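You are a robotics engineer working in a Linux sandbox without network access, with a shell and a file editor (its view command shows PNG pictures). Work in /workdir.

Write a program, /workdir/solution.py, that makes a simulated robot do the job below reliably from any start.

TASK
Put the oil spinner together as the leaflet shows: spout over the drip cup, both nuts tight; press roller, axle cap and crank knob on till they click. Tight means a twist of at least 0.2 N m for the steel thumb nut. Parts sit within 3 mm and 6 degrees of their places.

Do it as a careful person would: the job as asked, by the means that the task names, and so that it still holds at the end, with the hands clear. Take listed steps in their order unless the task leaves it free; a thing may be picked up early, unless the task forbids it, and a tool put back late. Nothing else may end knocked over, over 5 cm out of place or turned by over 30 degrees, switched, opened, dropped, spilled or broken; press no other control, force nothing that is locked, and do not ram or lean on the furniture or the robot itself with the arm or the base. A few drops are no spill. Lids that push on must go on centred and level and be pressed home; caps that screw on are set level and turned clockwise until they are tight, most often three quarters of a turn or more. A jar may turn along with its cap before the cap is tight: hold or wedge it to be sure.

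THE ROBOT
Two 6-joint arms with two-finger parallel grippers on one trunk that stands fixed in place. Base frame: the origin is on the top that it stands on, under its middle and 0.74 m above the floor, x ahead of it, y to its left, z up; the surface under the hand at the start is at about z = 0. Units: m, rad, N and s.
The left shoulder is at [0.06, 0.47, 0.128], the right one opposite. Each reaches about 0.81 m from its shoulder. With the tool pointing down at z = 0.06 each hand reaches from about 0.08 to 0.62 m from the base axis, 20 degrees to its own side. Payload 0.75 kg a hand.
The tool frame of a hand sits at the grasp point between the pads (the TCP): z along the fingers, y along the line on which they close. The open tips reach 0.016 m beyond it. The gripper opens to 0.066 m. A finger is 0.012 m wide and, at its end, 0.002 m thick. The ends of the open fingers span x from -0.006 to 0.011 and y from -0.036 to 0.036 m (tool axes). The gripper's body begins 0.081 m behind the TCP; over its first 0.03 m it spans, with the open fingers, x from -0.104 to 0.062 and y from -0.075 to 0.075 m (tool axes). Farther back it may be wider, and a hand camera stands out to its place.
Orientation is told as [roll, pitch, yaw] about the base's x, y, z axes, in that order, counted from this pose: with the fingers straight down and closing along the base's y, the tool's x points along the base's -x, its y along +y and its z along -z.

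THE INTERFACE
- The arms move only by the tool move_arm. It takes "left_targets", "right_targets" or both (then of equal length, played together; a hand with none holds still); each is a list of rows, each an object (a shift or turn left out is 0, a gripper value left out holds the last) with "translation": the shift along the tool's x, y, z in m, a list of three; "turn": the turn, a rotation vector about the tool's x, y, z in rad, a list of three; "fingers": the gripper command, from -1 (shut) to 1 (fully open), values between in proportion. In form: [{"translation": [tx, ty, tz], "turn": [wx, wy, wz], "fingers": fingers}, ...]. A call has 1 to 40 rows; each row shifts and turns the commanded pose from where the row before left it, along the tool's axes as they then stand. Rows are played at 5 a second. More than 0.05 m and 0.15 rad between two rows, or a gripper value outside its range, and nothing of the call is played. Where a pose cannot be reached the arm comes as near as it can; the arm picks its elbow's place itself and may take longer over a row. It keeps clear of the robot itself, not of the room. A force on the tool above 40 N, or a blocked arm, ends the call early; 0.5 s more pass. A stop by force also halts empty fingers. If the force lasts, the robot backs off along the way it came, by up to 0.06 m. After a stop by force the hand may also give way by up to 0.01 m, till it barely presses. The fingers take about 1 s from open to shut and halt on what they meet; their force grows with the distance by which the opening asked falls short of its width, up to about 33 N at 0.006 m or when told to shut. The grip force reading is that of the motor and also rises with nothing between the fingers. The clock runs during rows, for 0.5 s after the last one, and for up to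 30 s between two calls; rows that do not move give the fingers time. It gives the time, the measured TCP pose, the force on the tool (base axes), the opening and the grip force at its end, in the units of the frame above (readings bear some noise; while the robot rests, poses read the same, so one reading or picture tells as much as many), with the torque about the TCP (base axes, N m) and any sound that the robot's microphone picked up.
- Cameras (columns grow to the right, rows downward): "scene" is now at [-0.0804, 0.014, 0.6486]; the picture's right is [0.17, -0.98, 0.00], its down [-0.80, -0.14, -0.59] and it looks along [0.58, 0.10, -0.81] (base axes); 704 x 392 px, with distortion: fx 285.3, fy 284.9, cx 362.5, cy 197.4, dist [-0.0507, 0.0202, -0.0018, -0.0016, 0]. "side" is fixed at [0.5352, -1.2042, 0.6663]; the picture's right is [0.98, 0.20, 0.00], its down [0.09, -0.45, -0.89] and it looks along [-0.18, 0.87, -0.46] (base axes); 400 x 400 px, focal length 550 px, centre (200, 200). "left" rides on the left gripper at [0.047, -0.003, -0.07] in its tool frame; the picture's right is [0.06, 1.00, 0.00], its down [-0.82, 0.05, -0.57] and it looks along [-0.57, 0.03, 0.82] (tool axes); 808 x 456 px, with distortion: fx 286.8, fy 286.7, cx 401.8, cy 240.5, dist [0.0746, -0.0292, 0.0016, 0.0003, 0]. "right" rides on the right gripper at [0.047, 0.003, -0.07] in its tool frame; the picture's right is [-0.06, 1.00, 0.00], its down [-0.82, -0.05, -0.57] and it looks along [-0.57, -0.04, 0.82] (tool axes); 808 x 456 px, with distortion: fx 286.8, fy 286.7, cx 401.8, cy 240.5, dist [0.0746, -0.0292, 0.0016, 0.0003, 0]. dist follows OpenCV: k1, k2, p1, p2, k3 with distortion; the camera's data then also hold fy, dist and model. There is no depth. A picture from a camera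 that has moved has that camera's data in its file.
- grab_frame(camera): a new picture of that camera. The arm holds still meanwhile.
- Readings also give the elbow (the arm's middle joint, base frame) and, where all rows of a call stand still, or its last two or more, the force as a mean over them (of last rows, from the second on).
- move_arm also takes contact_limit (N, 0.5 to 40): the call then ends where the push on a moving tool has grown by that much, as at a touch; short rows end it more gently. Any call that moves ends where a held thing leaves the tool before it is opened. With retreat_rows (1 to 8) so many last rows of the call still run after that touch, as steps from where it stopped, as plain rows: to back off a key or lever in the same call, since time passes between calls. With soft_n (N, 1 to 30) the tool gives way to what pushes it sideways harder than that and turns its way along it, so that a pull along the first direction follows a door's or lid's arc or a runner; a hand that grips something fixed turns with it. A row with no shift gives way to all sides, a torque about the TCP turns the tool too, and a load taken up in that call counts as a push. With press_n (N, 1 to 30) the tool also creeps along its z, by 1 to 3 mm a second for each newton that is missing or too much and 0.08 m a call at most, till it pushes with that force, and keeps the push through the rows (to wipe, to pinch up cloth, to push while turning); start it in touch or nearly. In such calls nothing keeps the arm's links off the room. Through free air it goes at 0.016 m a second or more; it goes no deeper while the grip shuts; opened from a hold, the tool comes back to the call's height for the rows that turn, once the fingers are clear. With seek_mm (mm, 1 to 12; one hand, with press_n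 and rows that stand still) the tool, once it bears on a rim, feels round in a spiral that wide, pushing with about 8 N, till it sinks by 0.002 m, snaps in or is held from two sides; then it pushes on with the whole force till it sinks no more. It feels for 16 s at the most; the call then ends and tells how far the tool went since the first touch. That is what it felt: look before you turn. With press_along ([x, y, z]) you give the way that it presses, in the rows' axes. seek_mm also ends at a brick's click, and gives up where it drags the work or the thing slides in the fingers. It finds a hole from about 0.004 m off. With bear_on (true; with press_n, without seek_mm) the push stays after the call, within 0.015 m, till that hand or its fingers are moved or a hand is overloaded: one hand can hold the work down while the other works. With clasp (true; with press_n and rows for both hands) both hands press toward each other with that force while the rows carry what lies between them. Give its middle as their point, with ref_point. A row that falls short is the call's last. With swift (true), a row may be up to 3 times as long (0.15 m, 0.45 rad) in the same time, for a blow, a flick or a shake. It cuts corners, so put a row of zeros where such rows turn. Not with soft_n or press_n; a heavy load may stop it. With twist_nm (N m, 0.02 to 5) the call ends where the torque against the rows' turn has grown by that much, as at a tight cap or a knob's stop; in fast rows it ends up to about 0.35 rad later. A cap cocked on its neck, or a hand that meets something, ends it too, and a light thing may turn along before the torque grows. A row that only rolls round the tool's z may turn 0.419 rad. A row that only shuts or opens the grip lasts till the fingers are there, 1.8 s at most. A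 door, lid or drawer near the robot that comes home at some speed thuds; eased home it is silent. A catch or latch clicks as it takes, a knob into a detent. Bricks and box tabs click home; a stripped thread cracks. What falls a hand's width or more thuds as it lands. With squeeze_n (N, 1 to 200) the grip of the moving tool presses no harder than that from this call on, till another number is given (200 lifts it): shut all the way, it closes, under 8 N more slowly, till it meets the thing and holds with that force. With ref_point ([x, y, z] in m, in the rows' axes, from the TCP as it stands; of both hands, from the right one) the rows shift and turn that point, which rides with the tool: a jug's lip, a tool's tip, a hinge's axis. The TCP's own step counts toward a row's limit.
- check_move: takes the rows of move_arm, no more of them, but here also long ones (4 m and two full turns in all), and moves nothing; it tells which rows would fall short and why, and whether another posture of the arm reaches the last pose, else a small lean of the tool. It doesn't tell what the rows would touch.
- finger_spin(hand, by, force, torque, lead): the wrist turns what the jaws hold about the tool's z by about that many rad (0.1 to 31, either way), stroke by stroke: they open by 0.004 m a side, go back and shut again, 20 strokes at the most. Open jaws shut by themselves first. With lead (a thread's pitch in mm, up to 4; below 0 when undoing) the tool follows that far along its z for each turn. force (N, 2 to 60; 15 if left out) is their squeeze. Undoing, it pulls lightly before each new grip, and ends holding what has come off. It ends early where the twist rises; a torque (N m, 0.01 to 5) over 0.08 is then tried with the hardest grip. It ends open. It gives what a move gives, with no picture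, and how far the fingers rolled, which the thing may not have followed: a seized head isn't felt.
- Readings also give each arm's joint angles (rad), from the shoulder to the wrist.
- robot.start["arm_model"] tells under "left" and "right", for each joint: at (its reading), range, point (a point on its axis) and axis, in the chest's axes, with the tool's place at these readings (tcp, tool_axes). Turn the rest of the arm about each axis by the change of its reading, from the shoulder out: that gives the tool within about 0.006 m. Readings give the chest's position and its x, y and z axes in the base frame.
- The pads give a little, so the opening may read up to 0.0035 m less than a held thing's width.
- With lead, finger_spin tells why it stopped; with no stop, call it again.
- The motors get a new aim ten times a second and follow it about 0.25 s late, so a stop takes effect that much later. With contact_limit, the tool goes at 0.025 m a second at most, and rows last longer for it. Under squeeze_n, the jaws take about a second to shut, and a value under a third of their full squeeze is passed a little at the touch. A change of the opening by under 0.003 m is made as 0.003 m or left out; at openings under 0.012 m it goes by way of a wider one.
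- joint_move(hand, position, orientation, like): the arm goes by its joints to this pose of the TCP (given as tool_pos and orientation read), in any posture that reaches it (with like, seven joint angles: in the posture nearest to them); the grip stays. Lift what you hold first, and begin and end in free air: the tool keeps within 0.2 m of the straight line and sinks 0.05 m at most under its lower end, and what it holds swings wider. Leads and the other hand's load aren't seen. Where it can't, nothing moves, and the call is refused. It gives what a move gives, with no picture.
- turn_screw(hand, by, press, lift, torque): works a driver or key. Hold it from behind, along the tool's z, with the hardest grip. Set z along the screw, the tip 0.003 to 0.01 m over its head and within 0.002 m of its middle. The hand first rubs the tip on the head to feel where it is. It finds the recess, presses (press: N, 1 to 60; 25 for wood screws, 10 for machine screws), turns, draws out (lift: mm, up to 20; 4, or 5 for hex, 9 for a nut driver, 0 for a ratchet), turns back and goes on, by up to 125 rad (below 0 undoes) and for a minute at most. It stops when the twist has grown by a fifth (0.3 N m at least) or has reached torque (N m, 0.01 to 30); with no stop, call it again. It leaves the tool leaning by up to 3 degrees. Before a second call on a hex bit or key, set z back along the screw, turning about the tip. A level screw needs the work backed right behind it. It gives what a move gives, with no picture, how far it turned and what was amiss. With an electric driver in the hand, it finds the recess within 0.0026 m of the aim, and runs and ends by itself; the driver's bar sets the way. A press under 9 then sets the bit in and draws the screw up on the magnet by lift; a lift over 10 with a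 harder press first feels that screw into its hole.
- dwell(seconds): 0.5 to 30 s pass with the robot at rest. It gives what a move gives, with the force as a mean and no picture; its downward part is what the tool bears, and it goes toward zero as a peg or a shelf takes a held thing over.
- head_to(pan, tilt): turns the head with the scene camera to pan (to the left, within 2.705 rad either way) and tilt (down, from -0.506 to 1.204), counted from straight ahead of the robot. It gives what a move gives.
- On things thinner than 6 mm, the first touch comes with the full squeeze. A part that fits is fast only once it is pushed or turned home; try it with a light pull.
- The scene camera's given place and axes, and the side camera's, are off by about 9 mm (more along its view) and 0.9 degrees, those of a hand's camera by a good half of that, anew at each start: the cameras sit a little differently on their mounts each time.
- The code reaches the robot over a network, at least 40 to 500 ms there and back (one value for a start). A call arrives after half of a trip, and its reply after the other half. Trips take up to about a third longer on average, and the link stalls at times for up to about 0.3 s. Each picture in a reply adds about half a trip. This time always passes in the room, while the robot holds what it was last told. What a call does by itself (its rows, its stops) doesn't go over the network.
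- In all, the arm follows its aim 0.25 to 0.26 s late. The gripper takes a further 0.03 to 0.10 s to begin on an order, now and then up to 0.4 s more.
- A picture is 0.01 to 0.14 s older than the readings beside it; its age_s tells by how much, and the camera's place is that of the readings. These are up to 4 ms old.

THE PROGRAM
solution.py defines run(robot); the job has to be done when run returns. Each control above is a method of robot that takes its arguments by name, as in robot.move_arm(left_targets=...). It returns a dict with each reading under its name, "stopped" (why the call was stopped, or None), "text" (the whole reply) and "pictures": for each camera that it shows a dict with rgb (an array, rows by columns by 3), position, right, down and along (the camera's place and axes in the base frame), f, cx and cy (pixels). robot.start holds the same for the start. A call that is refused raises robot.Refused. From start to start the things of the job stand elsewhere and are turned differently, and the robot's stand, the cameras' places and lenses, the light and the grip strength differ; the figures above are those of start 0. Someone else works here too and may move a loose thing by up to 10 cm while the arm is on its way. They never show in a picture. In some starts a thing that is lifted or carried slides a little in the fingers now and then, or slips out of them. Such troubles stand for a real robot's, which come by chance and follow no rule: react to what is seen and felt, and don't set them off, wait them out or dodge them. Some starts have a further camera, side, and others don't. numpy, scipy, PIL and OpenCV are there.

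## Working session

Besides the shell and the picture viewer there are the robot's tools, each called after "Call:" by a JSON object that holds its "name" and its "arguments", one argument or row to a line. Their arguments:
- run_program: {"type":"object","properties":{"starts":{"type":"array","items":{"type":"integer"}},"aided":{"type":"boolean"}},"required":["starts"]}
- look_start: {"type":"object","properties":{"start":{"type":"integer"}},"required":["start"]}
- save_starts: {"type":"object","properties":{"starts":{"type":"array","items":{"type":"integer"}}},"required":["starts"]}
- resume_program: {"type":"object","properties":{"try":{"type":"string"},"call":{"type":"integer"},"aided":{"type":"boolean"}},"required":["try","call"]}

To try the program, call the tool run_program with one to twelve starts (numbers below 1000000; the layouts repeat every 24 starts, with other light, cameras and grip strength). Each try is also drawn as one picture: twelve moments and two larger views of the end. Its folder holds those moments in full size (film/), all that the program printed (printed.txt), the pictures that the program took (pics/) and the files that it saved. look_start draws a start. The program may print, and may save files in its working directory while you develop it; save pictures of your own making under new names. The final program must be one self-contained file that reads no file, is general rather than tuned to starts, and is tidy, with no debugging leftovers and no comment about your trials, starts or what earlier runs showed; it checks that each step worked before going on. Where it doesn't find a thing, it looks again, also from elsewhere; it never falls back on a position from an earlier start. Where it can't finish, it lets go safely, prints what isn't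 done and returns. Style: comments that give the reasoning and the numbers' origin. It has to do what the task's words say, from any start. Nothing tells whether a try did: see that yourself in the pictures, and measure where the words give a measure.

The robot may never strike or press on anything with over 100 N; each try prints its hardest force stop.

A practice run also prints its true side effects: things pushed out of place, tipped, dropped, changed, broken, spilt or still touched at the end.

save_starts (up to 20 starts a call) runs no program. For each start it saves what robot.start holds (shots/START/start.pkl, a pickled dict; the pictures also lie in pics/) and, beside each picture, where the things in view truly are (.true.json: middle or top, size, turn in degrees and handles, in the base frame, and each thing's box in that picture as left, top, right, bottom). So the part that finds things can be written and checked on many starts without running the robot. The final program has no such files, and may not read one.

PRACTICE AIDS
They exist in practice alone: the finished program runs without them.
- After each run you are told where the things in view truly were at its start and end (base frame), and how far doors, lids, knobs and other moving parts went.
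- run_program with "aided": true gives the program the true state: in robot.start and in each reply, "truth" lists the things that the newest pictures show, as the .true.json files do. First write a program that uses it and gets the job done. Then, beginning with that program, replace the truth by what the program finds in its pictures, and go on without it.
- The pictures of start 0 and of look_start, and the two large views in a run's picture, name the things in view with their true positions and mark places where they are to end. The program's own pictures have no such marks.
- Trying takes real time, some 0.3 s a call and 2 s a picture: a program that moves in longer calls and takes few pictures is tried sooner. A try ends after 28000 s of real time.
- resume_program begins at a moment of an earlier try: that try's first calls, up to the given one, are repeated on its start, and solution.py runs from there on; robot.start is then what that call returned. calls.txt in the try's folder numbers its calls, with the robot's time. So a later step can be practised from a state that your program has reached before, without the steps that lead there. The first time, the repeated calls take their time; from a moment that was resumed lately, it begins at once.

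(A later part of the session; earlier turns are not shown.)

```bash
cd /workdir && sed -n 330,600p src/h_job.py; cat src/i_run.py dev/z_job.py dev/z_note.py dev/mk.sh
```

```text
            note("down", step_of(inv(seat()) @ arm.pose @ held.pose) / np.repeat([DEG, MM], 3), arm.reading("contact_force"))
        # A part that binds on its pins is worked down by small moves to all sides.
        for way in np.arange(8) * 135 * DEG:
            if part is not DRUM and not step.clicks and height() > 3 * MM:
                lean = step_of(inv(seat()) @ arm.pose @ held.pose)[:3]
                wish = nudge(np.r_[-lean, 2 * MM * np.cos(way), 2 * MM * np.sin(way), -2 * MM])
                arm.glide(seat() @ shift(*aside) @ wish @ inv(held.pose), 0.3, free=False)
                note("JIGGLE", way / DEG, step_of(inv(seat()) @ arm.pose @ held.pose) / np.repeat([DEG, MM], 3), arm.reading("contact_force"))
        # The fork leaves the spout two degrees either way, and holds it 13 mm up if it lands on a prong.
        for turn in np.array([3, -3, 6, -6, 9, -9]) * DEG:
            if part is DRUM and height() > NEARLY_DOWN:
                note("FORK", turn / DEG)
                arm.glide(tool_at(18 * MM), 0.3, free=False)
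                heading = turn
                arm.glide(tool_at(18 * MM), 0.2, free=False)
                arm.glide(tool_at(0), 0.2, free=False)
        if height() > NEARLY_DOWN:
            raise Mishap(f"the {part.name} does not go all the way down")
        home = tool_at(0, aside)
        if step.host is BAR:    # the bar has play, and the pin has just told where it is, to about a millimetre
            bar = next(thing for thing in self.fitted if thing.part is BAR)
            bar.pose = shift(*0.5 * apply(spin(Z, heading), place())[:2]) @ bar.pose
        if step.clicks:
            self.press(arm, home)

    def press(self, arm, home):
        """Aims deeper and deeper below the home pose until the part clicks; the wrist is kept from giving way."""
        wish = home
        while "snap" not in self.link.heard:
            if arm.reading("contact_force")[Z] > 34 or (home - wish)[Z, 3] > 60 * MM or self.link.reply["stopped"]:
                raise Mishap(f"the {arm.held.part.name} does not click")
            righting = nudge(np.r_[0.5 * step_of(home @ inv(arm.pose))[:3], 0, 0, -4 * MM])
            wish = about(apply(wish @ arm.held.pose, (0, 0, 0)), righting) @ wish
            arm.drive(arm.solve(wish)[0], free=False)
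            note("press", (home - wish)[Z, 3] / MM, step_of(inv(home @ arm.held.pose) @ arm.pose @ arm.held.pose) / np.repeat([DEG, MM], 3), arm.reading("contact_force"))
        arm.drive(arm.solve(home)[0], free=False)

    def tighten(self, step):
        """Screws the latest nut down in strokes, whether it has just been set on or has been let go half way."""
        (arm, grasp), nut, opening = self.wrench, self.fitted[-1], open_for(NUT)
        upright = grasp[Z, Z] < -0.999
        high, low = free_arc(arm, self.room(nut), self.base @ self.seat_of(step), grasp, opening)
        if high - low < 0.65:
            raise Mishap("there is no room to turn the nut")

        def hand(heading, rise=0.0, inset=0.0):
            return self.base @ nut.pose @ spin(Z, heading) @ shift(z=rise) @ grasp @ shift(-inset)

        def heading():
            return low - 0.2 + (yaw_of(inv(self.base @ nut.pose) @ arm.pose @ inv(grasp)) - low + 0.2) % (2 * np.pi)

        def swing(end, rate, rise=0.0, inset=0.0):
            start = heading()
            path = arm.solve(hand(start + eased(int(abs(end - start) / rate) + 2) * (end - start), rise, inset))[0]
            if upright and not rise:    # only the last joint has to move
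                path = np.c_[np.tile(arm.angles[:5], (len(path), 1)), path[:, 5]]
            return path

        def turns_left():
            return (nut.pose[Z, 3] - BAR_TOP) / PITCH

        def twist():
            """Only the torque about the tool's own axis is free of the other joints' friction."""
            axis = arm.pose[:3, Z]
            return (-axis @ arm.reading("wrist_torque") - WRIST_FRICTION) / -axis[Z]

        def give_way():
            """The nut centres the shut fingers. If that pulls the hand aside, the base is not where it was thought."""
            aside = (inv(hand(heading())) @ arm.pose)[Y, 3]
            self.base = shift(*0.6 * aside * arm.pose[:2, Y]) @ self.base

        def regrip(room_needed, inset=0.0):
            arm.grip(opening)
            if heading() - low < room_needed and upright:
                arm.drive(swing(high, 0.4))
            elif heading() - low < room_needed:
                arm.drive(np.vstack([arm.straight(hand(heading(), 18 * MM)), swing(high, 0.13, 18 * MM)]))
                arm.glide(hand(high), 0.3)
            miss = arm.settle(hand(min(heading(), high), inset=inset), pad_of(NUT), 0.7 * MM, 4 * DEG)
            arm.grip(0)
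            note("   regrip", miss / MM, arm.opening / MM, arm.reading("wrist_torque"))
            if abs(arm.opening / MM - NUT.width) > 3:
                raise Mishap("the fingers did not shut on the nut")
            give_way()

        def stroke(turn, rise=0.0):
            """Whether the nut has met resistance."""
            start = heading()
            path = swing(max(start - turn, low), 0.4 if upright and turn > 1 and not rise else 0.12, rise)
            stopped = arm.drive(path, free=False, twist_nm=SNUG)["stopped"]
            nut.pose[Z, 3] = max(nut.pose[Z, 3] - (start - heading()) / (2 * np.pi) * PITCH, BAR_TOP)
            note("stroke", start - heading(), turns_left(), (stopped or "")[:50], twist(), arm.reading("wrist_torque"), arm.reading("contact_force"),
                 step_of(inv(hand(heading())) @ arm.pose) / np.repeat([DEG, MM], 3), arm.opening / MM)
            give_way()
            return bool(stopped) or twist() > SNUG

        def wring():
            """Turns on in small steps, over one of the nut's twelve flats at most; gives the greatest twist.

            The pads slip at about 0.26 N m, and then the nut rolls along them. So it is held in their middle.
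            """
            regrip(0.6, INSET)
            start, most = heading(), 0.0
            for turn in span(0.075, 0.6, 0.075):
                arm.drive(swing(start - turn, 0.1, inset=INSET), free=False)
                note("   wring", start - heading(), twist(), arm.reading("wrist_torque"), arm.reading("contact_force"), step_of(inv(hand(heading(), inset=INSET)) @ arm.pose)[3:] / MM, arm.opening / MM)
                slipping, most = twist() < most + 0.01, max(twist(), most)
                if most > FIRM or (slipping and most > TIGHT + 0.03):
                    break
            return most

        if arm.held:
            arm.held = None
            stroke(3.0, -3 * MM)    # pressing lightly, for the thread to catch
        else:
            self.approach(arm, hand(high), step.lift, opening)
            self.track_base([arm.look()], Body())
            arm.glide(hand(high), 0.3)
            regrip(0)
        # The last third of a turn is made in short strokes. The thread may have caught up to two turns late.
        wrings = []
        for _ in range(int(turns_left() * 2 * np.pi / (high - low)) + 40):
            if heading() - low < 0.3:
                regrip(0.3)
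            if stroke(max((turns_left() - 0.35) * 2 * np.pi, 0.5)):
                for _ in range(2 if turns_left() < 1 else 0):
                    wrings.append(wring())
                    if wrings[-1] > FIRM or sum(most > TIGHT for most in wrings) > 1:
                        arm.grip(opening)
                        arm.withdraw()
                        return self.follow_base()    # the twist may have turned it
                regrip(0.6)
        raise Mishap("the nut does not get tight")

    def place(self, step):
        """Fetches the step's part and puts it in its place; a nut is screwed down, too."""
        part, seat = step.part, self.base @ self.seat_of(step)
        self.recount()
        thing = self.nearest(self.loose, step, self.seat_of(step))
        if thing is None:
            raise Mishap(f"the {part.name} is nowhere to be seen")
        move = self.bring(thing, step)
        arm, heading = move.arm, 0.0
        if part is NUT:
            self.wrench = arm, spin(Z, -yaw_of(move.grasp @ DOWNWARD)) @ move.grasp
            heading = free_arc(arm, self.room(), seat, self.wrench[1], open_for(NUT))[0] - yaw_of(move.grasp @ DOWNWARD)
        elif part.is_round:
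            router = Router.for_held(arm, self.failed)
            _, grasp, price = router.cheapest_of([router.stop(seat, self.room(), step.lift)])
            if not np.isfinite(price):
                raise Mishap(f"the {part.name} cannot be fitted with this grip")
            heading = yaw_of(grasp @ arm.held.pose)
        self.link.heard = ""
        try:
            self.mount(arm, step, heading)
        except Mishap:
            if arm.errand and arm.has_lost_load:    # it may have dropped onto its pin; the check will tell
                self.fitted.append(Thing(part, self.seat_of(step)))
            raise
        self.fitted.append(Thing(part, self.seat_of(step)))
        if part is NUT:
            self.tighten(step)
        else:
            self.let_go(arm)
        return arm

    def check(self, step, view=None):
        """Makes sure that the part sits in its place; else it counts as a loose one again."""
        thing, sights = self.fitted[-1], []
        for attempt in range(3):
            if attempt == 1:
                self.follow_base()
            placed = Thing(step.part, self.base @ thing.pose)
            view = view or self.look_closely(placed, step.part.body, EYE[None], self.around(thing))
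            sights.append(self.sight_fitted(view, step))
            seen, rise = sights[-1]
            if seen.merit > 0.8 * CONVINCING and rise < 3.5 * MM:    # heights are seen to about 2.5 mm
                break
            view = None
        else:
            note("NOT SEATED")
            self.fitted.pop()
            seen, rise = max(sights, key=lambda sight: sight[0].merit)
            if seen.merit > CONVINCING:
                self.loose.append(seen)
            self.last_seen, self.tumbled = seen.middle, True
            raise Mishap(f"the {step.part.name} does not sit in its place")
        if step.part is DRUM:
            view = self.look_closely(placed, DRUM.mark, EYE[None], self.around(thing))
            orient(placed, [view], self.around(thing))
            note("drum yaw", placed.oriented, step_of(inv(self.base @ thing.pose) @ placed.pose) / np.repeat([DEG, MM], 3))
            if placed.oriented and abs(yaw_of(inv(self.base) @ placed.pose)) > 12 * DEG:    # beside the fork
                self.fitted.pop()
                self.loose.append(placed)
                raise Mishap("the spout is not over the cup")

    def do(self, step):
        """Does the step, or what is left of it."""
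        if len(self.fitted) > STEPS.index(step):
            self.check(step)
            if step.part is NUT:
                self.tighten(step)
            elif step.clicks and "snap" not in self.link.heard:
                self.loose.append(Thing(step.part, self.base @ self.fitted.pop().pose))
        if len(self.fitted) == STEPS.index(step):
            arm = self.place(step)
            if step.part is not NUT:    # a nut's twist is proof enough
                self.check(step, arm.look())

    # ------------------------------------------------------------ when things go wrong

    def recount(self):
        """Searches for the parts that are neither fitted nor known to lie somewhere."""
        missing = [step.part for step in STEPS]
        for thing in self.loose + self.fitted:
            missing.remove(thing.part)
        if missing:
            self.search(missing)

    def clear_hands(self):
        """Gets both hands empty and up in the free air."""
        for arm in self.arms:
            if arm.has_lost_load:
                self.last_seen, self.tumbled, arm.held = arm.pose[:3, 3], True, None
            if arm.errand:
                self.failed.append(arm.errand[0])
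                if not arm.held:
                    arm.grip(min(max(arm.opening + 2 * PLAY, 40 * MM), FULL_OPENING))
                arm.withdraw(free=False)
            if arm.held:
                thing = self.set_down(arm)
                thing.oriented = thing.part.mark is None
        if self.base is not None:
            self.go_home()

    def persist(self, action, *arguments):
        """Whether the action has worked in the end. After a mishap it begins anew with clear hands."""
        for attempt in range(ATTEMPTS):
            try:
                if attempt:
                    self.clear_hands()
                if attempt and self.head is not None:
                    self.follow_base()
                action(*arguments)
                return True
            except (Mishap, ValueError, LookupError) as trouble:    # the last two from a picture that shows nothing
                print(f"Trouble: {trouble}.")
                note("MISHAP", trouble, "" if isinstance(trouble, Mishap) else traceback.format_exc())
        return False

def run(robot):
    job, left = Job(robot), list(STEPS)
    if job.persist(job.survey, [step.part for step in STEPS]):
        job.persist(job.make_way)
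        while left and job.persist(job.do, left[0]):
            left.pop(0)
    if not job.persist(job.clear_hands):
        print("Not done: the hands could not be brought clear.")
    if left:
        print("Not done:", ", ".join(step.part.name for step in left) + ".")
    else:
        print("The oil spinner is put together.")
import os
WATCH=[None];SHOWN=[0];CALLS=[0];JOB=[None]
def show(view,items,scale=1.5):
    im=cv2.resize(view.rgb.clip(0,255).astype(np.uint8)[...,::-1],None,fx=scale,fy=scale,interpolation=cv2.INTER_CUBIC)
    for k,(body,pose) in enumerate(items):
        others=Body().joined([it for j,it in enumerate(items) if j!=k])
        for p in view.outline(body,pose,others)[1]:
            u,v=np.round((p+0.5)*scale-0.5).astype(int);im[v,u]=[(0,0,255),(255,255,0),(255,0,255)][k%3]
    cv2.imwrite(f'v{CALLS[0]:04d}_{SHOWN[0]:03d}.jpg',im,[1,90]);note(f'      [v{CALLS[0]:04d}_{SHOWN[0]:03d}]');SHOWN[0]+=1
_init=View.__init__
def _keep(s,picture,opening=None): _init(s,picture,opening);s.picture=picture
View.__init__=_keep
def dump(tag,views,*rest):
    if not views: return
    light=[(v.picture,v.opening,v.pose,v.mount,v.tool) for v in views]
    rest=[[([p for p in NAMES.values() if p.body is b]+[None])[0:1]+[q] for b,q in r] if isinstance(r,list) and r and isinstance(r[0],tuple) else r for r in rest]
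    P(open(f'{tag}{CALLS[0]:04d}.pkl','wb')).dump((light,rest,JOB[0].link.robot.truth,JOB[0].base));note('dumped',tag,CALLS[0])
    for t in JOB[0].link.robot.truth.values():
        if NAMES.get(t['name']) is WATCH[0]: note('   TRUE',t['name'],np.array(t['centre'])/MM,'tilt',t['tilt'],t['foot_top_z'])
DICE=np.random.default_rng(int(time.time()));DROPPED=set()
class Spy:
    def __init__(s,robot): s.r=robot;s.start=robot.start;s.Refused=robot.Refused;s.truth={}
    def __getattr__(s,name):
        f=getattr(s.r,name)
        def g(**k):
            b=JOB[0];arm=b and name=='move_arm' and next((a for a in b.arms if a.held and a.side+'_targets' in k),None)
            if arm and not arm.errand and len(k[arm.side+'_targets'])>9 and arm.held.part.name in DROPS and len(b.fitted) not in DROPPED:
                rows=k[arm.side+'_targets'];n=int(len(rows)*DICE.uniform(*DROPAT));DROPPED.add(len(b.fitted))
                rows=rows[:n+3];rows[n]=dict(rows[n],fingers=min(1,(arm.opening+0.016)/0.033-1))
                f(**{arm.side+'_targets':rows});r=f(**{arm.side+'_targets':[{'fingers':-1}]});CALLS[0]+=2
                arm.aim=frame(Rotation.from_euler("xyz",r[arm.side+"_orientation"]).as_matrix(),r[arm.side+"_tool_pos"])@DOWNWARD
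                r=s.r.joint_move(hand=arm.side,position=list(r[arm.side+"_tool_pos"]),orientation=list(r[arm.side+"_orientation"]));CALLS[0]+=1
                b.link.reply=r;note('   >> DROPPED',arm.held.part.name,n,arm.pose[:3,3]/MM,(inv(b.base)@arm.pose)[:3,3]/MM)
                return dict(r,stopped='dropped on purpose')
            r=f(**k);CALLS[0]+=1
            for i,t in enumerate(r.get('truth',[]) if name=='grab_frame' else []): s.truth[t['name'],sum(u['name']==t['name'] for u in r['truth'][:i])]=t
            s.last=r
            extra=[l for l in r['text'].split('\n') if l and 'joints allow' not in l and not l.startswith(('time_s','left_','right_','chest','head ','stops so far'))]
            if extra and name!='grab_frame': note('   >>',CALLS[0],name,' | '.join(extra).replace('; the commanded pose is now the measured one','')[:300])
            b=JOB[0]
            if name=='grab_frame' and WATCH[0] and b:
                for t in r.get('truth',[]):
                    if t['name']=='spinner base': s.base=t
                for t in r.get('truth',[]):
                    if NAMES.get(t['name']) is WATCH[0] and hasattr(s,'base'):
                        B=shift(*s.base['centre'][:2])@spin(Z,s.base['yaw']*DEG)@shift(y=0.041)
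                        c=apply(inv(B),t['centre']);txt=''
                        for a in b.arms:
                            if a.held:
                                e=apply(b.base,c)-apply(a.pose@a.held.pose,(0,0,a.held.part.height/2))
                                if length(e)<0.03: txt=f' inhand err {e/MM}'
                        if length(c[:2])<0.14 or txt: note('      T',c/MM,'tilt',t['tilt'],'yaw',t['yaw']-s.base['yaw'],t['foot_top_z'],'B',s.base['centre'][:2],s.base['yaw'],txt)
            return r
        return g
class P(pickle.Pickler):
    def persistent_id(s,o):
        if isinstance(o,type) and o.__name__ in ('Job','Arm','Link','Thing','Load'): return ('cls',o.__name__)
        if isinstance(o,Part): return ('part',o.name)
        if isinstance(o,Step): return ('step',STEPS.index(o))
        if isinstance(o,Spy): return ('robot',0)
def save(b,k):
    P(open(f'state{k:02d}.pkl','wb')).dump(dict(k=k,calls=CALLS[0],job=b));note('==== step',k,'call',CALLS[0],'time',b.link.reply['time_s'],'cpu',time.process_time())
def restore(robot,f):
    class U(pickle.Unpickler):
        def persistent_load(s,i): return {'cls':lambda:globals()[i[1]],'part':lambda:{p.name:p for p in NAMES.values()}[i[1]],'step':lambda:STEPS[i[1]],'robot':lambda:robot}[i[0]]()
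    st=U(open(f,'rb')).load();CALLS[0]=st['calls']
    return st['job'],st['k']
def run(robot):
    robot=Spy(robot)
    try:
        if RESUME:
            b,first=restore(robot,RESUME);b.link.call('dwell',seconds=0.5);JOB[0]=b
        else:
            b=JOB[0]=Job(robot);first=0
            assert b.persist(b.survey,[s.part for s in STEPS]);note('surveyed',b.link.reply['time_s'],'cpu',time.process_time())
            b.persist(b.make_way)
        for k in range(first,LAST):
            save(b,k);WATCH[0]=STEPS[k].part
            assert b.persist(b.do,STEPS[k])
        save(b,LAST)
        b.persist(b.clear_hands);robot.grab_frame(camera='scene')
    except Exception:
        note(traceback.format_exc());print(traceback.format_exc()[-300:])
import pickle,time,traceback
np.set_printoptions(precision=2,suppress=True,linewidth=200)
LOGF=[]
def note(*a):
    if not LOGF: LOGF.append(open('log.txt','w'))
    print(*[f'{x:.2f}' if isinstance(x,(float,np.floating)) else x for x in a],flush=True,file=LOGF[0])
NAMES={'drip cup':CUP,'bearing bush':BUSH,'spinner drum':DRUM,'spinner basket':BASKET,'spinner lid':LID,'spacer sleeve':SLEEVE,'bridge bar':BAR,'hand wheel':WHEEL,'steel thumb nut':NUT,'drive roller':ROLLER,'axle cap':CAP,'crank knob':KNOB}
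def layout(ts):
    things=[];base=leaf=None
    for t in ts:
        P=shift(*t['centre'][:2])@spin(Z,t['yaw']*DEG)
        if t['name']=='spinner base': base=P@shift(y=0.041)
        elif 'leaflet' in t['name']: leaf=P@spin(Z,90*DEG)@shift(-0.0965)
        elif t['name'] in NAMES:
            p=NAMES[t['name']]
            if p is DRUM: P=P@shift(y=0.013)
            things.append(Thing(p,P@p.resting(LYING if p is KNOB else UPRIGHT)))
    return base,leaf,things

import sys as _sys,types as _types
if __name__ not in _sys.modules or _sys.modules[__name__].__dict__ is not globals():
    class _M(_types.ModuleType):
        def __getattr__(s,n): return globals()[n]
    _sys.modules[__name__]=_M(__name__)
#!/bin/bash
# mk.sh LAST [statefile] ; env DROPS="lid,drum" DROPAT="0.3,0.95"
cd /workdir; echo "LAST=$1;RESUME='$2';DROPS='$DROPS'.split(',');DROPAT=(${DROPAT:-0.3,0.95})" > /tmp/z_cfg.py; python build.py dev/z_note.py /tmp/z_cfg.py dev/z_job.py && python -c "import solution"
```

```bash
cd /workdir && cat src/c_vision.py
```

```text
# ---------------------------------------------------------------- pictures

# The outline of a finger as the hand's camera sees it (tool frame, mm, y outwards from the pad), fitted to
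# pictures at several openings: its far edge, its tip and its near edge.
FINGER_EDGES = np.array([[(-3.6, 0.5, 9.3), (-21.2, 5.4, -38.8)],
                         [(9.3, 0.0, 14.8), (3.3, 0.0, 14.75)],
                         [(15.3, 17.7, -21.3), (7.6, 0.5, 17.4)]])

# Brightness and two colour differences.
OPPONENTS = np.float32([[1 / 3, 1, 0.5], [1 / 3, -1, 0.5], [1 / 3, 0, -1]])


def finger_edges(opening, side):
    return (FINGER_EDGES + [0, opening / MM / 2, 0]) * [1, side, 1]


class View:
    """One picture. pose is the camera's frame in the room; a hand's camera also has a mount and fingers in view."""

    def __init__(self, picture, opening=None):
        self.rgb = cv2.GaussianBlur(picture["rgb"].astype(np.float32), (0, 0), 0.7)
        self.tones = np.sqrt(self.rgb + 10) @ OPPONENTS    # the root evens out the grain of dark and light places
        self.size = np.array(self.rgb.shape[1::-1])
        self.focal = np.array([picture["f"], picture.get("fy", picture["f"])])
        self.centre = np.array([picture["cx"], picture["cy"]])
        self.distortion = picture.get("dist", np.zeros(5))
        axes = Rotation.from_matrix(np.column_stack([picture["right"], picture["down"], picture["along"]]))
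        self.read = self.pose = frame(axes.as_matrix(), picture["position"])
        self.opening, self.mount = opening, None

    @cached_property
    def tint(self):
        """Logs of brightness, of red to green and of blue to green, counted from those of the bare table."""
        logs = np.log(self.rgb + 4) @ np.float32([[1 / 3, 1, 0], [1 / 3, -1, -1], [1 / 3, 0, 1]])
        points = apply(inv(self.pose), np.column_stack(grid(span(0.03, 0.6, 0.01), span(-0.55, 0.6, 0.01), [0])))
        samples = np.vstack([self.sample(logs, self.project(points[self.shows(points)])), (np.log(120), 0, 0)])
        return logs - np.median(samples[length(samples[:, 1:]) < 0.28], axis=0).astype(np.float32)    # it is grey

    def project(self, points):
        """Pixels of points in the camera's frame."""
        depth = np.maximum(points[..., Z], MM)
        x, y = np.clip(points[..., X] / depth, -2.2, 2.2), np.clip(points[..., Y] / depth, -1.4, 1.4)
        k1, k2, p1, p2, k3 = self.distortion
        r2 = np.minimum(x * x + y * y, 3.2)    # beyond the picture's corners the polynomial would fold back
        gain = 1 + r2 * (k1 + r2 * (k2 + r2 * k3))
        return self.centre + self.focal * np.stack([x * gain + 2 * p1 * x * y + p2 * (r2 + 2 * x * x),
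                                                    y * gain + p1 * (r2 + 2 * y * y) + 2 * p2 * x * y], -1)

    def shows(self, points):
        """Which points (camera's frame) lie within the picture and not behind the fingers."""
        pixels = self.project(points)
        seen = (points[..., Z] > 0.02) & (pixels > 5).all(-1) & (pixels < self.size - 6).all(-1)
        if self.mount is not None:
            rays = unit(points @ self.mount[:3, :3].T)
            for side in (-1, 1):
                edges = finger_edges(self.opening, side) * MM - self.mount[:3, 3]
                normals = unit(np.cross(edges[:, 0], edges[:, 1]))
                normals *= np.sign(normals @ edges[[2, 0, 0], [0, 1, 1]].T).diagonal()[:, None]
                seen &= (rays @ normals.T < -0.012).any(-1)    # 0.012 rad is some three pixels
            # The fingers' roots come into view from the sides as they shut.
            wide = (self.opening / 2 + 7 * MM) / (19 * MM)
            seen &= (rays[..., X] > -0.42 * rays[..., Z]) | (abs(rays[..., Y]) < wide * rays[..., Z])
        return seen

    def sample(self, image, pixels):
        flat = pixels.reshape(-1, 2).astype(np.float32)
        padded = np.resize(flat, (len(flat) // 1024 + 1, 1024, 2))    # remap takes 32767 rows or columns at most
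        values = cv2.remap(image, padded, None, cv2.INTER_LINEAR, borderMode=cv2.BORDER_REPLICATE)
        return values.reshape((-1,) + image.shape[2:])[:len(flat)].reshape(pixels.shape[:-1] + image.shape[2:])

    def density(self, pose):
        """Points per metre of outline that make one every 2.5 pixels."""
        return 0.4 * self.focal[0] / max(length(self.pose[:3, 3] - pose[:3, 3]), 0.08)

    def outline(self, body, pose, others=None):
        """The body's edges that show: points (room), their pixels and the edges' normals in the picture."""
        eye = self.pose[:3, 3]
        points, tangents = body.outline(apply(inv(pose), eye), self.density(pose))
        points, tangents = apply(pose, points), tangents @ pose[:3, :3].T
        seen = self.shows(apply(inv(self.pose), points))
        if others is not None:
            seen[seen] = ~others.hides(eye, points[seen])
        return points[seen], *self.trace(points[seen], tangents[seen])

    def trace(self, points, tangents):
        """The pixels of points on edges (room), and the edges' normals in the picture."""
        pixels, ahead = self.project(apply(inv(self.pose), np.array([points, points + 1e-4 * tangents])))
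        return pixels, unit(ahead - pixels)[:, ::-1] * (1, -1)

    def edges_near(self, pixels, normals, reach):
        """How far along each normal the likeliest edge lies (pixels), and how strong it is (0 to 1)."""
        steps = np.arange(-reach - 1, reach + 1.01, 0.5)
        across = pixels[:, None] + steps[:, None] * normals[:, None]
        along = np.c_[-normals[:, Y], normals[:, X]][:, None]
        profile = sum(self.sample(self.tones, across + k * along) for k in (-1, 0, 1)) / 3
        slope = length(profile[:, 4:] - profile[:, :-4])
        before, here, after, steps = slope[:, :-2], slope[:, 1:-1], slope[:, 2:], steps[3:-3]
        peak = (here > before) & (here >= after) & (here > 0.25)    # the grain stays under 0.25
        merit = peak * np.sqrt(np.minimum(here, 2.5)) * np.exp(-0.5 * (steps / (0.6 * reach)) ** 2)
        best = np.arange(len(pixels)), merit.argmax(1)
        summit = 0.25 * (before - after)[best] / np.minimum((before + after - 2 * here)[best], -1e-6)
        return np.where(peak[best], steps[best[1]] + summit, 0), peak[best] * np.minimum(here[best] / 1.5, 1)

    def has_edge(self, pixels, normals):
        gaps, strengths = self.edges_near(pixels, normals, 2)
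        return (abs(gaps) < 0.9) & (strengths > 0)

    def contrast(self, image, pixels, offsets):
        """How much the image differs between the two sides of each pixel; 1.5 is a clear edge."""
        change = self.sample(image, pixels + offsets) - self.sample(image, pixels - offsets)
        return np.minimum(length(change.reshape(pixels.shape[:-1] + (image[0, 0].size,))), 1.5)

    def best_motion(self, body, pose, motions, others=None, image=None, blur=1.0):
        """The pose after that one of the motions (room) which brings the body's outline onto the most contrast."""
        points, _, normals = self.outline(body, pose, others)
        if len(points) < 6:
            return pose
        keep = slice(None, None, len(points) // 200 + 1)
        points, offset = points[keep], 1.5 * blur * normals[keep]
        image = cv2.GaussianBlur(self.tones if image is None else image, (0, 0), blur)
        merit = [self.contrast(image, self.project(apply(inv(self.pose) @ some, points)), offset).mean(1)
                 for some in np.array_split(motions, len(motions) // 1000 + 1)]
        return motions[np.concatenate(merit).argmax()] @ pose


@dataclass
class Fit:
    pose: np.ndarray
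    support: float        # the share of the outline that lies on an edge of the picture
    count: int            # the points of the outline that show
    weight: np.ndarray    # 6 x 6, how firmly the picture holds the pose (inverse covariance)


def fit(views, body, pose, spread, others=None, reach=6, expected=None, pivot=None):
    """Moves the body until its outline lies on the edges in the pictures.

    spread (three turns in degrees, three shifts in mm, in the pivot's frame) tells how far it may be from the
    expected pose; reach is how many pixels its outline may be off at first.
    """
    expected = pose if expected is None else expected
    pivot = shift(*expected[:3, 3]) if pivot is None else pivot
    prior = np.diag(1 / (np.array(spread) * np.repeat([DEG, MM], 3)) ** 2)
    for reach in [r for r in (12, 9, 6, 4) if r <= reach] + [3, 2, 2]:
        rates, gaps, strengths = [], [], []
        for view in views:
            points, pixels, normals = view.outline(body, pose, others)
            gap, strength = view.edges_near(pixels, normals, reach)
            seen = inv(view.pose)
            pull = np.column_stack([((view.project(apply(seen, points + 1e-5 * axis)) - pixels) * normals).sum(1)
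                                    for axis in pivot[:3, :3].T]) / 1e-5
            rates.append(np.c_[np.cross(apply(inv(pivot), points), pull), pull])
            gaps.append(gap)
            strengths.append(strength)
        rate, gap, strength = np.vstack(rates), np.concatenate(gaps), np.concatenate(strengths)
        if len(gap) < 6:
            return Fit(expected, 0.0, 0, np.zeros((6, 6)))
        strayed, step = step_of(inv(pivot) @ pose @ inv(expected) @ pivot), np.zeros(6)
        for _ in range(5):
            # Points on another edge count for little; neighbours err alike, so each is trusted to a pixel only.
            trust = strength / (1 + ((gap - rate @ step) / (0.17 * reach)) ** 2)
            weight = rate.T @ (trust[:, None] * rate)
            step = np.linalg.solve(weight + prior, rate.T @ (trust * gap) - prior @ strayed)
        pose = pivot @ nudge(step) @ inv(pivot) @ pose
    return Fit(pose, np.mean((abs(gap - rate @ step) < 0.7) & (strength > 0)), len(gap), weight)
```

```bash
cd /workdir && cat src/d_find.py
```

```text
# ---------------------------------------------------------------- finding things

# The bounds of each colour's tint (see View.tint), from pictures of the parts in many lights.
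COLOURS = {"green": [(-1.2, -0.6, -0.5), (0.3, -0.15, -0.08)], "blue": [(-1.2, -0.6, 0.15), (0.3, -0.1, 0.8)],
           "red": [(-1.2, 0.68, -0.35), (0.3, 1.6, 0.1)], "orange": [(-1.2, 0.33, -1.2), (0.3, 0.75, -0.25)],
           "tan": [(-0.7, 0.08, -0.5), (0.6, 0.32, -0.14)], "yellow": [(-1.4, 0.05, -3), (0.3, 0.4, -0.5)],
           "black": [(-3, -0.06, -0.06), (-0.55, 0.06, 0.06)], "white": [(0, -0.05, -0.08), (0.9, 0.06, 0.05)],
           "steel": [(-0.65, -0.05, -0.05), (0.4, 0.05, 0.05)]}

# The table is mapped from straight above, at the heights where the parts have their top edges.
CELL = 2 * MM
MAP_X, MAP_Y = np.arange(-0.02, 0.72, CELL), np.arange(-0.62, 0.68, CELL)
MAP_LEVELS = np.array([12, 26, 42, 80]) * MM
CONVINCING = 0.3    # the merit from which a thing counts as seen
FALL_RANGE = 0.13   # how far from under the hand a fallen part is looked for in every pose
LENIENT = 3.5       # how much more the colour of a thing that is expected may differ: shadows and reflections


@dataclass(eq=False)
class Thing:
    part: Part
    pose: np.ndarray         # in the room while it is loose, in the tool's frame while held, else in the base's
    merit: float = 1.0       # how well the pictures bear it out, from 0 to 1
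    oriented: bool = True    # false until its mark has been seen

    @property
    def middle(self):
        return apply(self.pose, (0, 0, self.part.height / 2))

    @property
    def lean(self):
        return round(lean_of(self.pose) / LYING) * LYING

    @property
    def askew(self):
        """Whether it leans on something, so that its lean is only roughly known."""
        return abs(lean_of(self.pose) - self.lean) > 1.5 * DEG

    @property
    def bottom(self):
        return apply(self.pose, self.part.body.cloud)[:, Z].min()


def likeness(tint, colour, slack=1.0):
    low, high = np.float32(COLOURS[colour])
    beyond = np.maximum(np.maximum(low - tint, tint - high), 0)
    return np.exp(-((beyond / np.float32([0.15, 0.05, 0.05]) / slack) ** 2).sum(-1))


class Map:
    """The views' tints, projected onto one level and blended; near and steep views count most."""

    def __init__(self, views, level, screen=None):
        points = np.column_stack(grid(MAP_X[::4], MAP_Y[::4], [level]))
        fine = np.stack(np.meshgrid(np.arange(len(MAP_Y)) / 4, np.arange(len(MAP_X)) / 4), -1).astype(np.float32)
        total, weights = 0, 1e-3
        for view in views:
            eye, local = view.pose[:3, 3], apply(inv(view.pose), points)
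            weight = view.shows(local) * ((eye[Z] - level) / length(local) ** 2) ** 3
            if screen:
                weight[weight > 0] *= ~screen.hides(eye, points[weight > 0])
            coarse = np.c_[view.project(local), weight].reshape(len(MAP_X[::4]), -1, 3).astype(np.float32)
            coarse[..., 2] = cv2.erode(coarse[..., 2], np.ones((3, 3)))
            coarse = cv2.remap(coarse, fine, None, cv2.INTER_LINEAR, borderMode=cv2.BORDER_REPLICATE)
            total = total + coarse[..., 2:] * cv2.remap(view.tint, coarse[..., :2].copy(), None, cv2.INTER_LINEAR)
            weights = weights + coarse[..., 2:]
        self.tint = total / weights

    @cached_property
    def edges(self):
        """The products of the slopes, scaled so that a clear edge gives 1 across itself and 0 along itself."""
        x, y = np.gradient(self.tint, axis=(0, 1))
        products = np.array([(x * x).sum(-1), 2 * (x * y).sum(-1), (y * y).sum(-1)])
        return products / (products[0] + products[2] + 0.04 ** 2)

    @staticmethod
    def mean_over(image, points, weights=1.0):
        """For each cell, the mean of the image over the points laid out round that cell."""
        cells = np.round(points[:, :2] / CELL).astype(int)
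        half = abs(cells).max()
        kernel = np.zeros((2 * half + 1, 2 * half + 1), np.float32)
        np.add.at(kernel, tuple((cells + half).T), weights / len(points))
        return cv2.filter2D(image, -1, kernel, borderType=cv2.BORDER_CONSTANT)

    def filled(self, face, colour, poses):
        """For each cell, how much of the face has the colour in the best of the poses, and which pose that is."""
        coloured = likeness(self.tint, colour)
        scores = [self.mean_over(coloured, apply(pose, face)) for pose in poses]
        return np.max(scores, 0), np.argmax(scores, 0)

    def outlined(self, body):
        """For each cell, how much of the upright body's outline lies along edges."""
        points, tangents = body.outline(np.array([0, 0, 9.0]), 2 / CELL)
        x, y, _ = tangents.T
        return sum(self.mean_over(image, points, weights) for image, weights in zip(self.edges, (y * y, -x * y, x * x)))


def peaks(scores, count):
    """The highest cells that lie 20 mm apart, if they come near the best: their indices and their shifts."""
    scores = cv2.GaussianBlur(scores, (0, 0), 1)
    scores = scores * (scores >= cv2.dilate(scores, np.ones((21, 21))))
    cells = [np.unravel_index(k, scores.shape) for k in np.argsort(-scores, None)[:count]]
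    return [(cell, shift(MAP_X[cell[0]], MAP_Y[cell[1]])) for cell in cells if scores[cell] > max(0.6 * scores.max(), 0.1)]


def nearest_views(views, point, count):
    """The views that show the point largest and from most nearly above."""
    views = [view for view in views if view.shows(apply(inv(view.pose), [point]))[0]]
    return sorted(views, key=lambda view: length(view.pose[:3, 3] - point) ** 2 / (view.pose[Z, 3] - point[Z]))[:count]


def merit_of(view, part, found, others, slack):
    """How far a fit is borne out by edges and colour, from 0 to 1; it is less where little of the part shows."""
    eye, face = view.pose[:3, 3], apply(found.pose, part.face)
    face = apply(inv(view.pose), face[~others.joined([(part.body, found.pose)]).hides(eye, face)])
    colours = likeness(view.sample(view.tint, view.project(face[view.shows(face)])), part.colour, slack)
    whole = len(part.body.outline(apply(inv(found.pose), eye), view.density(found.pose))[0])
    return found.support * colours.sum() / (len(colours) + 1) * min(found.count / min(0.6 * whole, 60), 1)


def weigh(view, thing, others, doubt, slack=LENIENT):
    """The thing as one view shows it, when its place on the table is known to within doubt (mm)."""
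    part = thing.part
    has_heading = part is BAR or thing.lean == LYING
    yaws = span(-1, 1, 0.34) * (4 if part is BAR else 12) * DEG if has_heading else [0]
    x, y, yaw = grid(*[span(-doubt, doubt, doubt / 6) * MM] * 2, yaws)
    pose = view.best_motion(part.body, thing.pose, about(thing.middle, shift(x, y) @ spin(Z, yaw)), others)
    spread = (2, 2, 2, 4, 4, 1.5) if thing.askew else (0.01, 0.01, 5 if has_heading else 0.01, 4, 4, 0.2)
    found = fit([view], part.body, pose, spread, others, reach=4)
    return Thing(part, found.pose, merit_of(view, part, found, others, slack), thing.oriented)


def mark_outlines(thing, mark, turns, eye, density, others):
    """What the eye would see of the thing's mark after each of the turns: points, tangents, the turn's number."""
    part, found = thing.part, []
    for number, pose in enumerate(thing.pose @ turns):
        points, tangents = mark.outline(apply(inv(pose), eye), density)
        found.append(np.c_[apply(pose, points), tangents @ pose[:3, :3].T, np.full(len(points), number)])
    found = np.vstack(found)
    found = found[~others.joined([(part.body, thing.pose)]).hides(eye, found[:, :3])]
    return found[:, :3], found[:, 3:6], found[:, 6].astype(int)


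def edge_votes(view, thing, others):
    """For each of the thing's turns: above 0 if its mark would lie on edges, below if it would lie on none."""
    part, density = thing.part, view.density(thing.pose)
    points, tangents, numbers = mark_outlines(thing, part.mark, part.turns, view.pose[:3, 3], density, others)
    shown = view.shows(apply(inv(view.pose), points))
    pixels, normals = view.trace(points[shown], tangents[shown])
    whole = len(part.mark.outline(np.array([0, 0, -1.0]), density)[0])
    return np.bincount(numbers[shown], view.contrast(view.tones, pixels, 1.5 * normals) - 0.7, len(part.turns)) / whole


def hole_votes(view, thing, others):
    """For each end of a push-on part: up to 1 if it is darker in the middle, down to -1 if it is plain.

    The logs of brightness differ by 0.7 and more at a hole, by under 0.1 at a plain end.
    """
    votes, eye = np.zeros(2), view.pose[:3, 3]
    for end, pose in enumerate(thing.pose @ thing.part.turns):
        points = apply(pose, np.vstack([ring(1.3 * MM, 0, 8)[0], ring(6.2 * MM, 0, 16)[0]]))
        local, facing = apply(inv(view.pose), points), unit(pose[:3, 3] - eye) @ pose[:3, Z]
        if facing > 0.25 and view.shows(local).all() and not others.hides(eye, points).any():
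            light = view.sample(view.tint[..., 0], view.project(local))
            width = 7 * MM * facing * view.focal[0] / length(pose[:3, 3] - eye)    # of the hole, in pixels
            votes[end] = min(width / 6, 1) ** 2 * np.clip((np.median(light[8:]) - light[:8].mean()) / 0.15 - 1, -1, 1)
    return votes


def orient(thing, views, others):
    """Turns the thing so that its mark lies where the views show it. Gives the turns that are still open."""
    part, votes, sights = thing.part, [np.zeros(len(thing.part.turns))], [None]
    for view in views:
        seen = weigh(view, thing, others, 3)
        if seen.merit > CONVINCING:
            votes.append((hole_votes if part.mark is HOLE else edge_votes)(view, seen, others))
            sights.append((view, seen))
    scores = np.sum(votes, 0)
    best = scores.argmax()
    turns = inv(part.turns[best]) @ part.turns
    rivals = (length(step_of(turns)[:, :3]) > 25 * DEG) & (scores > scores[best] - 0.25)
    thing.pose, thing.oriented = thing.pose @ part.turns[best], not rivals.any()
    note("orient", part.name, np.array(votes)[1:, best], scores[length(step_of(turns)[:, :3]) > 25 * DEG].max())
    clearest = sights[np.array(votes)[:, best].argmax()]
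    if thing.oriented and clearest and part.turns is ANY_YAW:
        view, seen = clearest
        thing.pose = fit([view], part.body, seen.pose @ part.turns[best], (0.01, 0.01, 2, 1, 1, 0.5), others, reach=3).pose
    return np.vstack([EYE[None], turns[rivals]])


def overlap(one, other):
    """Whether two things would be in the same place."""
    plans = [cKDTree(apply(thing.pose, thing.part.body.cloud)[:, :2]) for thing in (one, other)]
    return min(plans[0].query(other.middle[:2])[0], plans[1].query(one.middle[:2])[0]) < 9 * MM


def find(parts, views, known, screen, tumbled=False):
    """Things for as many of the parts as the views show, apart from the known bodies (body, pose).

    Colour and outline on the map propose places; fitting the part to the best views of each decides.
    """
    maps, others, proposals = {}, Body().joined(known), []
    taken = cKDTree(np.vstack([apply(pose, body.cloud) for body, pose in known]))
    free = taken.query(np.column_stack(grid(MAP_X[::2], MAP_Y[::2], [0.012])), distance_upper_bound=8 * MM)[0] > 1
    free = cv2.resize(free.reshape(len(MAP_X[::2]), -1).astype(np.float32), (len(MAP_Y), len(MAP_X)))
    for part in dict.fromkeys(parts):
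        for lean in part.rests[:2 if tumbled else 1]:
            yaws = np.arange(0, 180, 7.5 if part is BAR else 20) if part is BAR or lean == LYING else np.zeros(1)
            poses = spin(Z, yaws * DEG) @ part.resting(lean)
            level = abs(MAP_LEVELS - apply(poses[0], part.face)[:, Z].max() + 3 * MM).argmin()
            if level not in maps:
                maps[level] = Map(views, MAP_LEVELS[level], screen)
            scores, which = maps[level].filled(part.face, part.colour, poses)
            if len(poses) == 1:
                scores *= maps[level].outlined(part.body)
            for cell, place in peaks(scores * free, 5):
                thing = Thing(part, place @ poses[which[cell]], oriented=part.mark is None)
                seen = sorted((weigh(view, thing, others, 7, 1) for view in nearest_views(views, thing.middle, 3)),
                              key=lambda thing: -thing.merit)
                if seen:
                    seen[0].merit = np.mean([thing.merit for thing in seen[:2]])
                    proposals.append(seen[0])
    found, wanted = [], list(parts)
    for thing in sorted(proposals, key=lambda thing: -thing.merit):
        if thing.merit > CONVINCING and thing.part in wanted and not any(overlap(thing, other) for other in found):
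            wanted.remove(thing.part)
            found.append(thing)
    return found


def rests_near(part, known, near):
    """The ways in which a fallen part could rest on the known bodies: turns about its centre, and places for each.

    At each place and turn it is lowered till it touches; it would stay where no slight turn lets it sink further.
    """
    cell, step = (3 * MM, 15 * DEG) if part.radius < 20 * MM else (6 * MM, 11.25 * DEG)
    count, margin = int(FALL_RANGE / cell), int(length(part.body.cloud - part.centre).max() / cell) + 1
    points = np.vstack([apply(pose, body.surface(0.7 * cell)) for body, pose in known])
    cells = np.round((points - near)[:, :2] / cell).astype(int)
    inside = (abs(cells) <= count + margin).all(1)
    ground = np.zeros((2 * (count + margin) + 1,) * 2, np.float32)
    np.maximum.at(ground, tuple(cells[inside].T + count + margin), points[inside, Z])
    shifted = sliding_window_view(ground, (2 * count + 1,) * 2)
    x, y = grid(*[np.arange(-count, count + 1) * cell] * 2)
    # Upside down, the other parts look the same or cannot be taken.
    leans = np.array([spin(Z, way) @ spin(Y, lean) @ spin(Z, -way)
                      for lean in span(0, UPTURNED if part in (CUP, NUT) else LYING, step)
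                      for way in np.linspace(0, 2 * np.pi, int(2 * np.pi * np.sin(lean) / step) + 1, endpoint=False)])
    alike = leans[:, :3, Z] @ leans[:, :3, Z].T > np.cos(1.5 * step)
    for yaw in np.arange(0, 180, 7.5 if part is BAR else 180) * DEG:
        turns, heights = leans @ spin(Z, yaw) @ shift(*-part.centre), []
        for cloud in apply(turns, part.body.cloud).astype(np.float32):
            under = shifted[tuple(np.round(cloud[:, :2] / cell).astype(int).T + margin)]
            heights.append((under - cloud[:, Z, None, None]).max(0).ravel())
        heights = np.array(heights)
        for turn, height, neighbours in zip(turns, heights, alike):
            stays = height < heights[neighbours].min(0) + 0.3 * MM
            if stays.any():
                yield turn, np.c_[near[X] + x, near[Y] + y, height][stays]


def rate_rests(part, views, rests):
    """The poses of the rests, sorted by the contrast along their outline and the colour within it."""
    blur, rated = 1.2 if part.radius < 20 * MM else 2.5, []
    images = [(cv2.GaussianBlur(view.tones, (0, 0), blur), likeness(view.tint, part.colour, 2)) for view in views]
    for turn, places in rests:
        typical, poses, scores = shift(*places.mean(0)) @ turn, shift(*places.T) @ turn, []
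        for view, (tones, colour) in zip(views, images):
            eye, face = apply(inv(typical), view.pose[:3, 3]), part.face[::len(part.face) // 40 + 1]
            points, tangents = (some[::len(some) // 40 + 1] for some in part.body.outline(eye, view.density(typical)))
            normals = view.trace(apply(typical, points), tangents @ turn[:3, :3].T)[1]
            outline, inside = (view.project(apply(inv(view.pose) @ poses, some))
                               for some in (points, face[~part.body.hides(eye, face)]))
            coloured = view.sample(colour, inside).sum(1) / (inside.shape[1] + 1)
            scores.append(coloured * view.contrast(tones, outline, 1.5 * blur * normals).mean(1))
        scores = np.sort(scores, 0)[-3:].mean(0)    # it may be hidden in the other views
        rated += [(scores[k], poses[k]) for k in np.argsort(-scores)[:8]]
    return [pose for _, pose in sorted(rated, key=lambda rest: -rest[0])]


def find_fallen(part, views, known, near):
    """The part, in whatever pose it has come to rest near a point, or None."""
    others, tried, found = Body().joined(known), [], []

    def fitted(pose, spread, bonus=0.0):
        pose = fit(views, part.body, pose, spread, others, reach=9, pivot=shift(*apply(pose, part.centre))).pose
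        merits = [merit_of(view, part, fit([view], part.body, pose, (0.3, 0.3, 0.3, 1, 1, 1), others, reach=3), others, 2)
                  for view in views]
        note("      rest", np.mean(sorted(merits)[-3:]) + bonus, apply(pose, (0, 0, part.height / 2)) / MM, lean_of(pose) / DEG, bonus, np.array(merits))
        return Thing(part, pose, np.mean(sorted(merits)[-3:]) + bonus, part.mark is None)

    for pose in rate_rests(part, views, rests_near(part, known, near)):
        face = apply(pose, part.face)
        if len(tried) < 20 and all(tree.query(face)[0].max() > 3 * MM + part.radius / 12 for tree in tried):
            tried.append(cKDTree(face))
            found.append(fitted(pose, (8, 8, 8, 5, 5, 5)))
            if not Thing(part, pose).askew:    # the likelier rest, whose lean and height are known exactly
                found.append(fitted(pose, (0.01, 0.01, 8, 5, 5, 0.3), 0.08))
    best = max(found, key=lambda thing: thing.merit)
    return best if best.merit > CONVINCING + 0.1 else None


def find_base(view, body):
    """The best fit of the base, with what is fitted to it, to a green plate in the view."""
    poses, plate = spin(Z, np.arange(0, 360, 10) * DEG), Body(BASE.shapes[0][0]).surface(6 * MM)
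    scores, which = Map([view], 12 * MM).filled(plate, "green", poses)
    x, y, yaw = grid(*[span(-18, 18, 3) * MM] * 2, span(-9, 9, 1.5) * DEG)
    fits = [Fit(EYE, 0.0, 0, EYE)]
    for cell, place in peaks(scores, 2):
        middle = apply(place @ poses[which[cell]], plate.mean(0))
        for turn in HEADINGS[::6]:    # the plate's plan alone hardly tells its sides apart
            pose = about(middle, spin(Z, turn)) @ place @ poses[which[cell]]
            pose = view.best_motion(body, pose, about(middle, shift(x, y) @ spin(Z, yaw)), blur=1.5)
            fits.append(fit([view], body, pose, (0.7, 0.7, 5, 15, 15, 8), reach=6))
    note("base fits", np.array([f.support for f in fits]))
    return max(fits, key=lambda found: found.support)


def find_leaflet(view):
    """The leaflet, which faces the robot: the place of its sheet that is bright inside and has the table before it."""
    x, y = grid(span(0.3, 0.66, 0.004), span(-0.3, 0.3, 0.006))
    along, across = grid(span(4, 304, 20) * MM, span(-204, 204, 34) * MM)
    inside = apply(LEAFLET.shapes[0][1], np.c_[along, across, 0 * along])
    border = inside[(along < 5 * MM) | ((abs(across) > 200 * MM) & (along < 0.09))]
    outside = border + np.where(border[:, :1] < 5 * MM, (-10 * MM, 0, -8 * MM), np.sign(border * (0, 1, 0)) * 14 * MM)
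    light = [view.sample(view.tint[..., 0], view.project(apply(inv(view.pose) @ shift(x, y), points))) for points in (border, outside)]
    best = np.clip(light[0] - light[1], -0.3, 0.3).mean(1).argmax()
    return shift(x[best], y[best])
```

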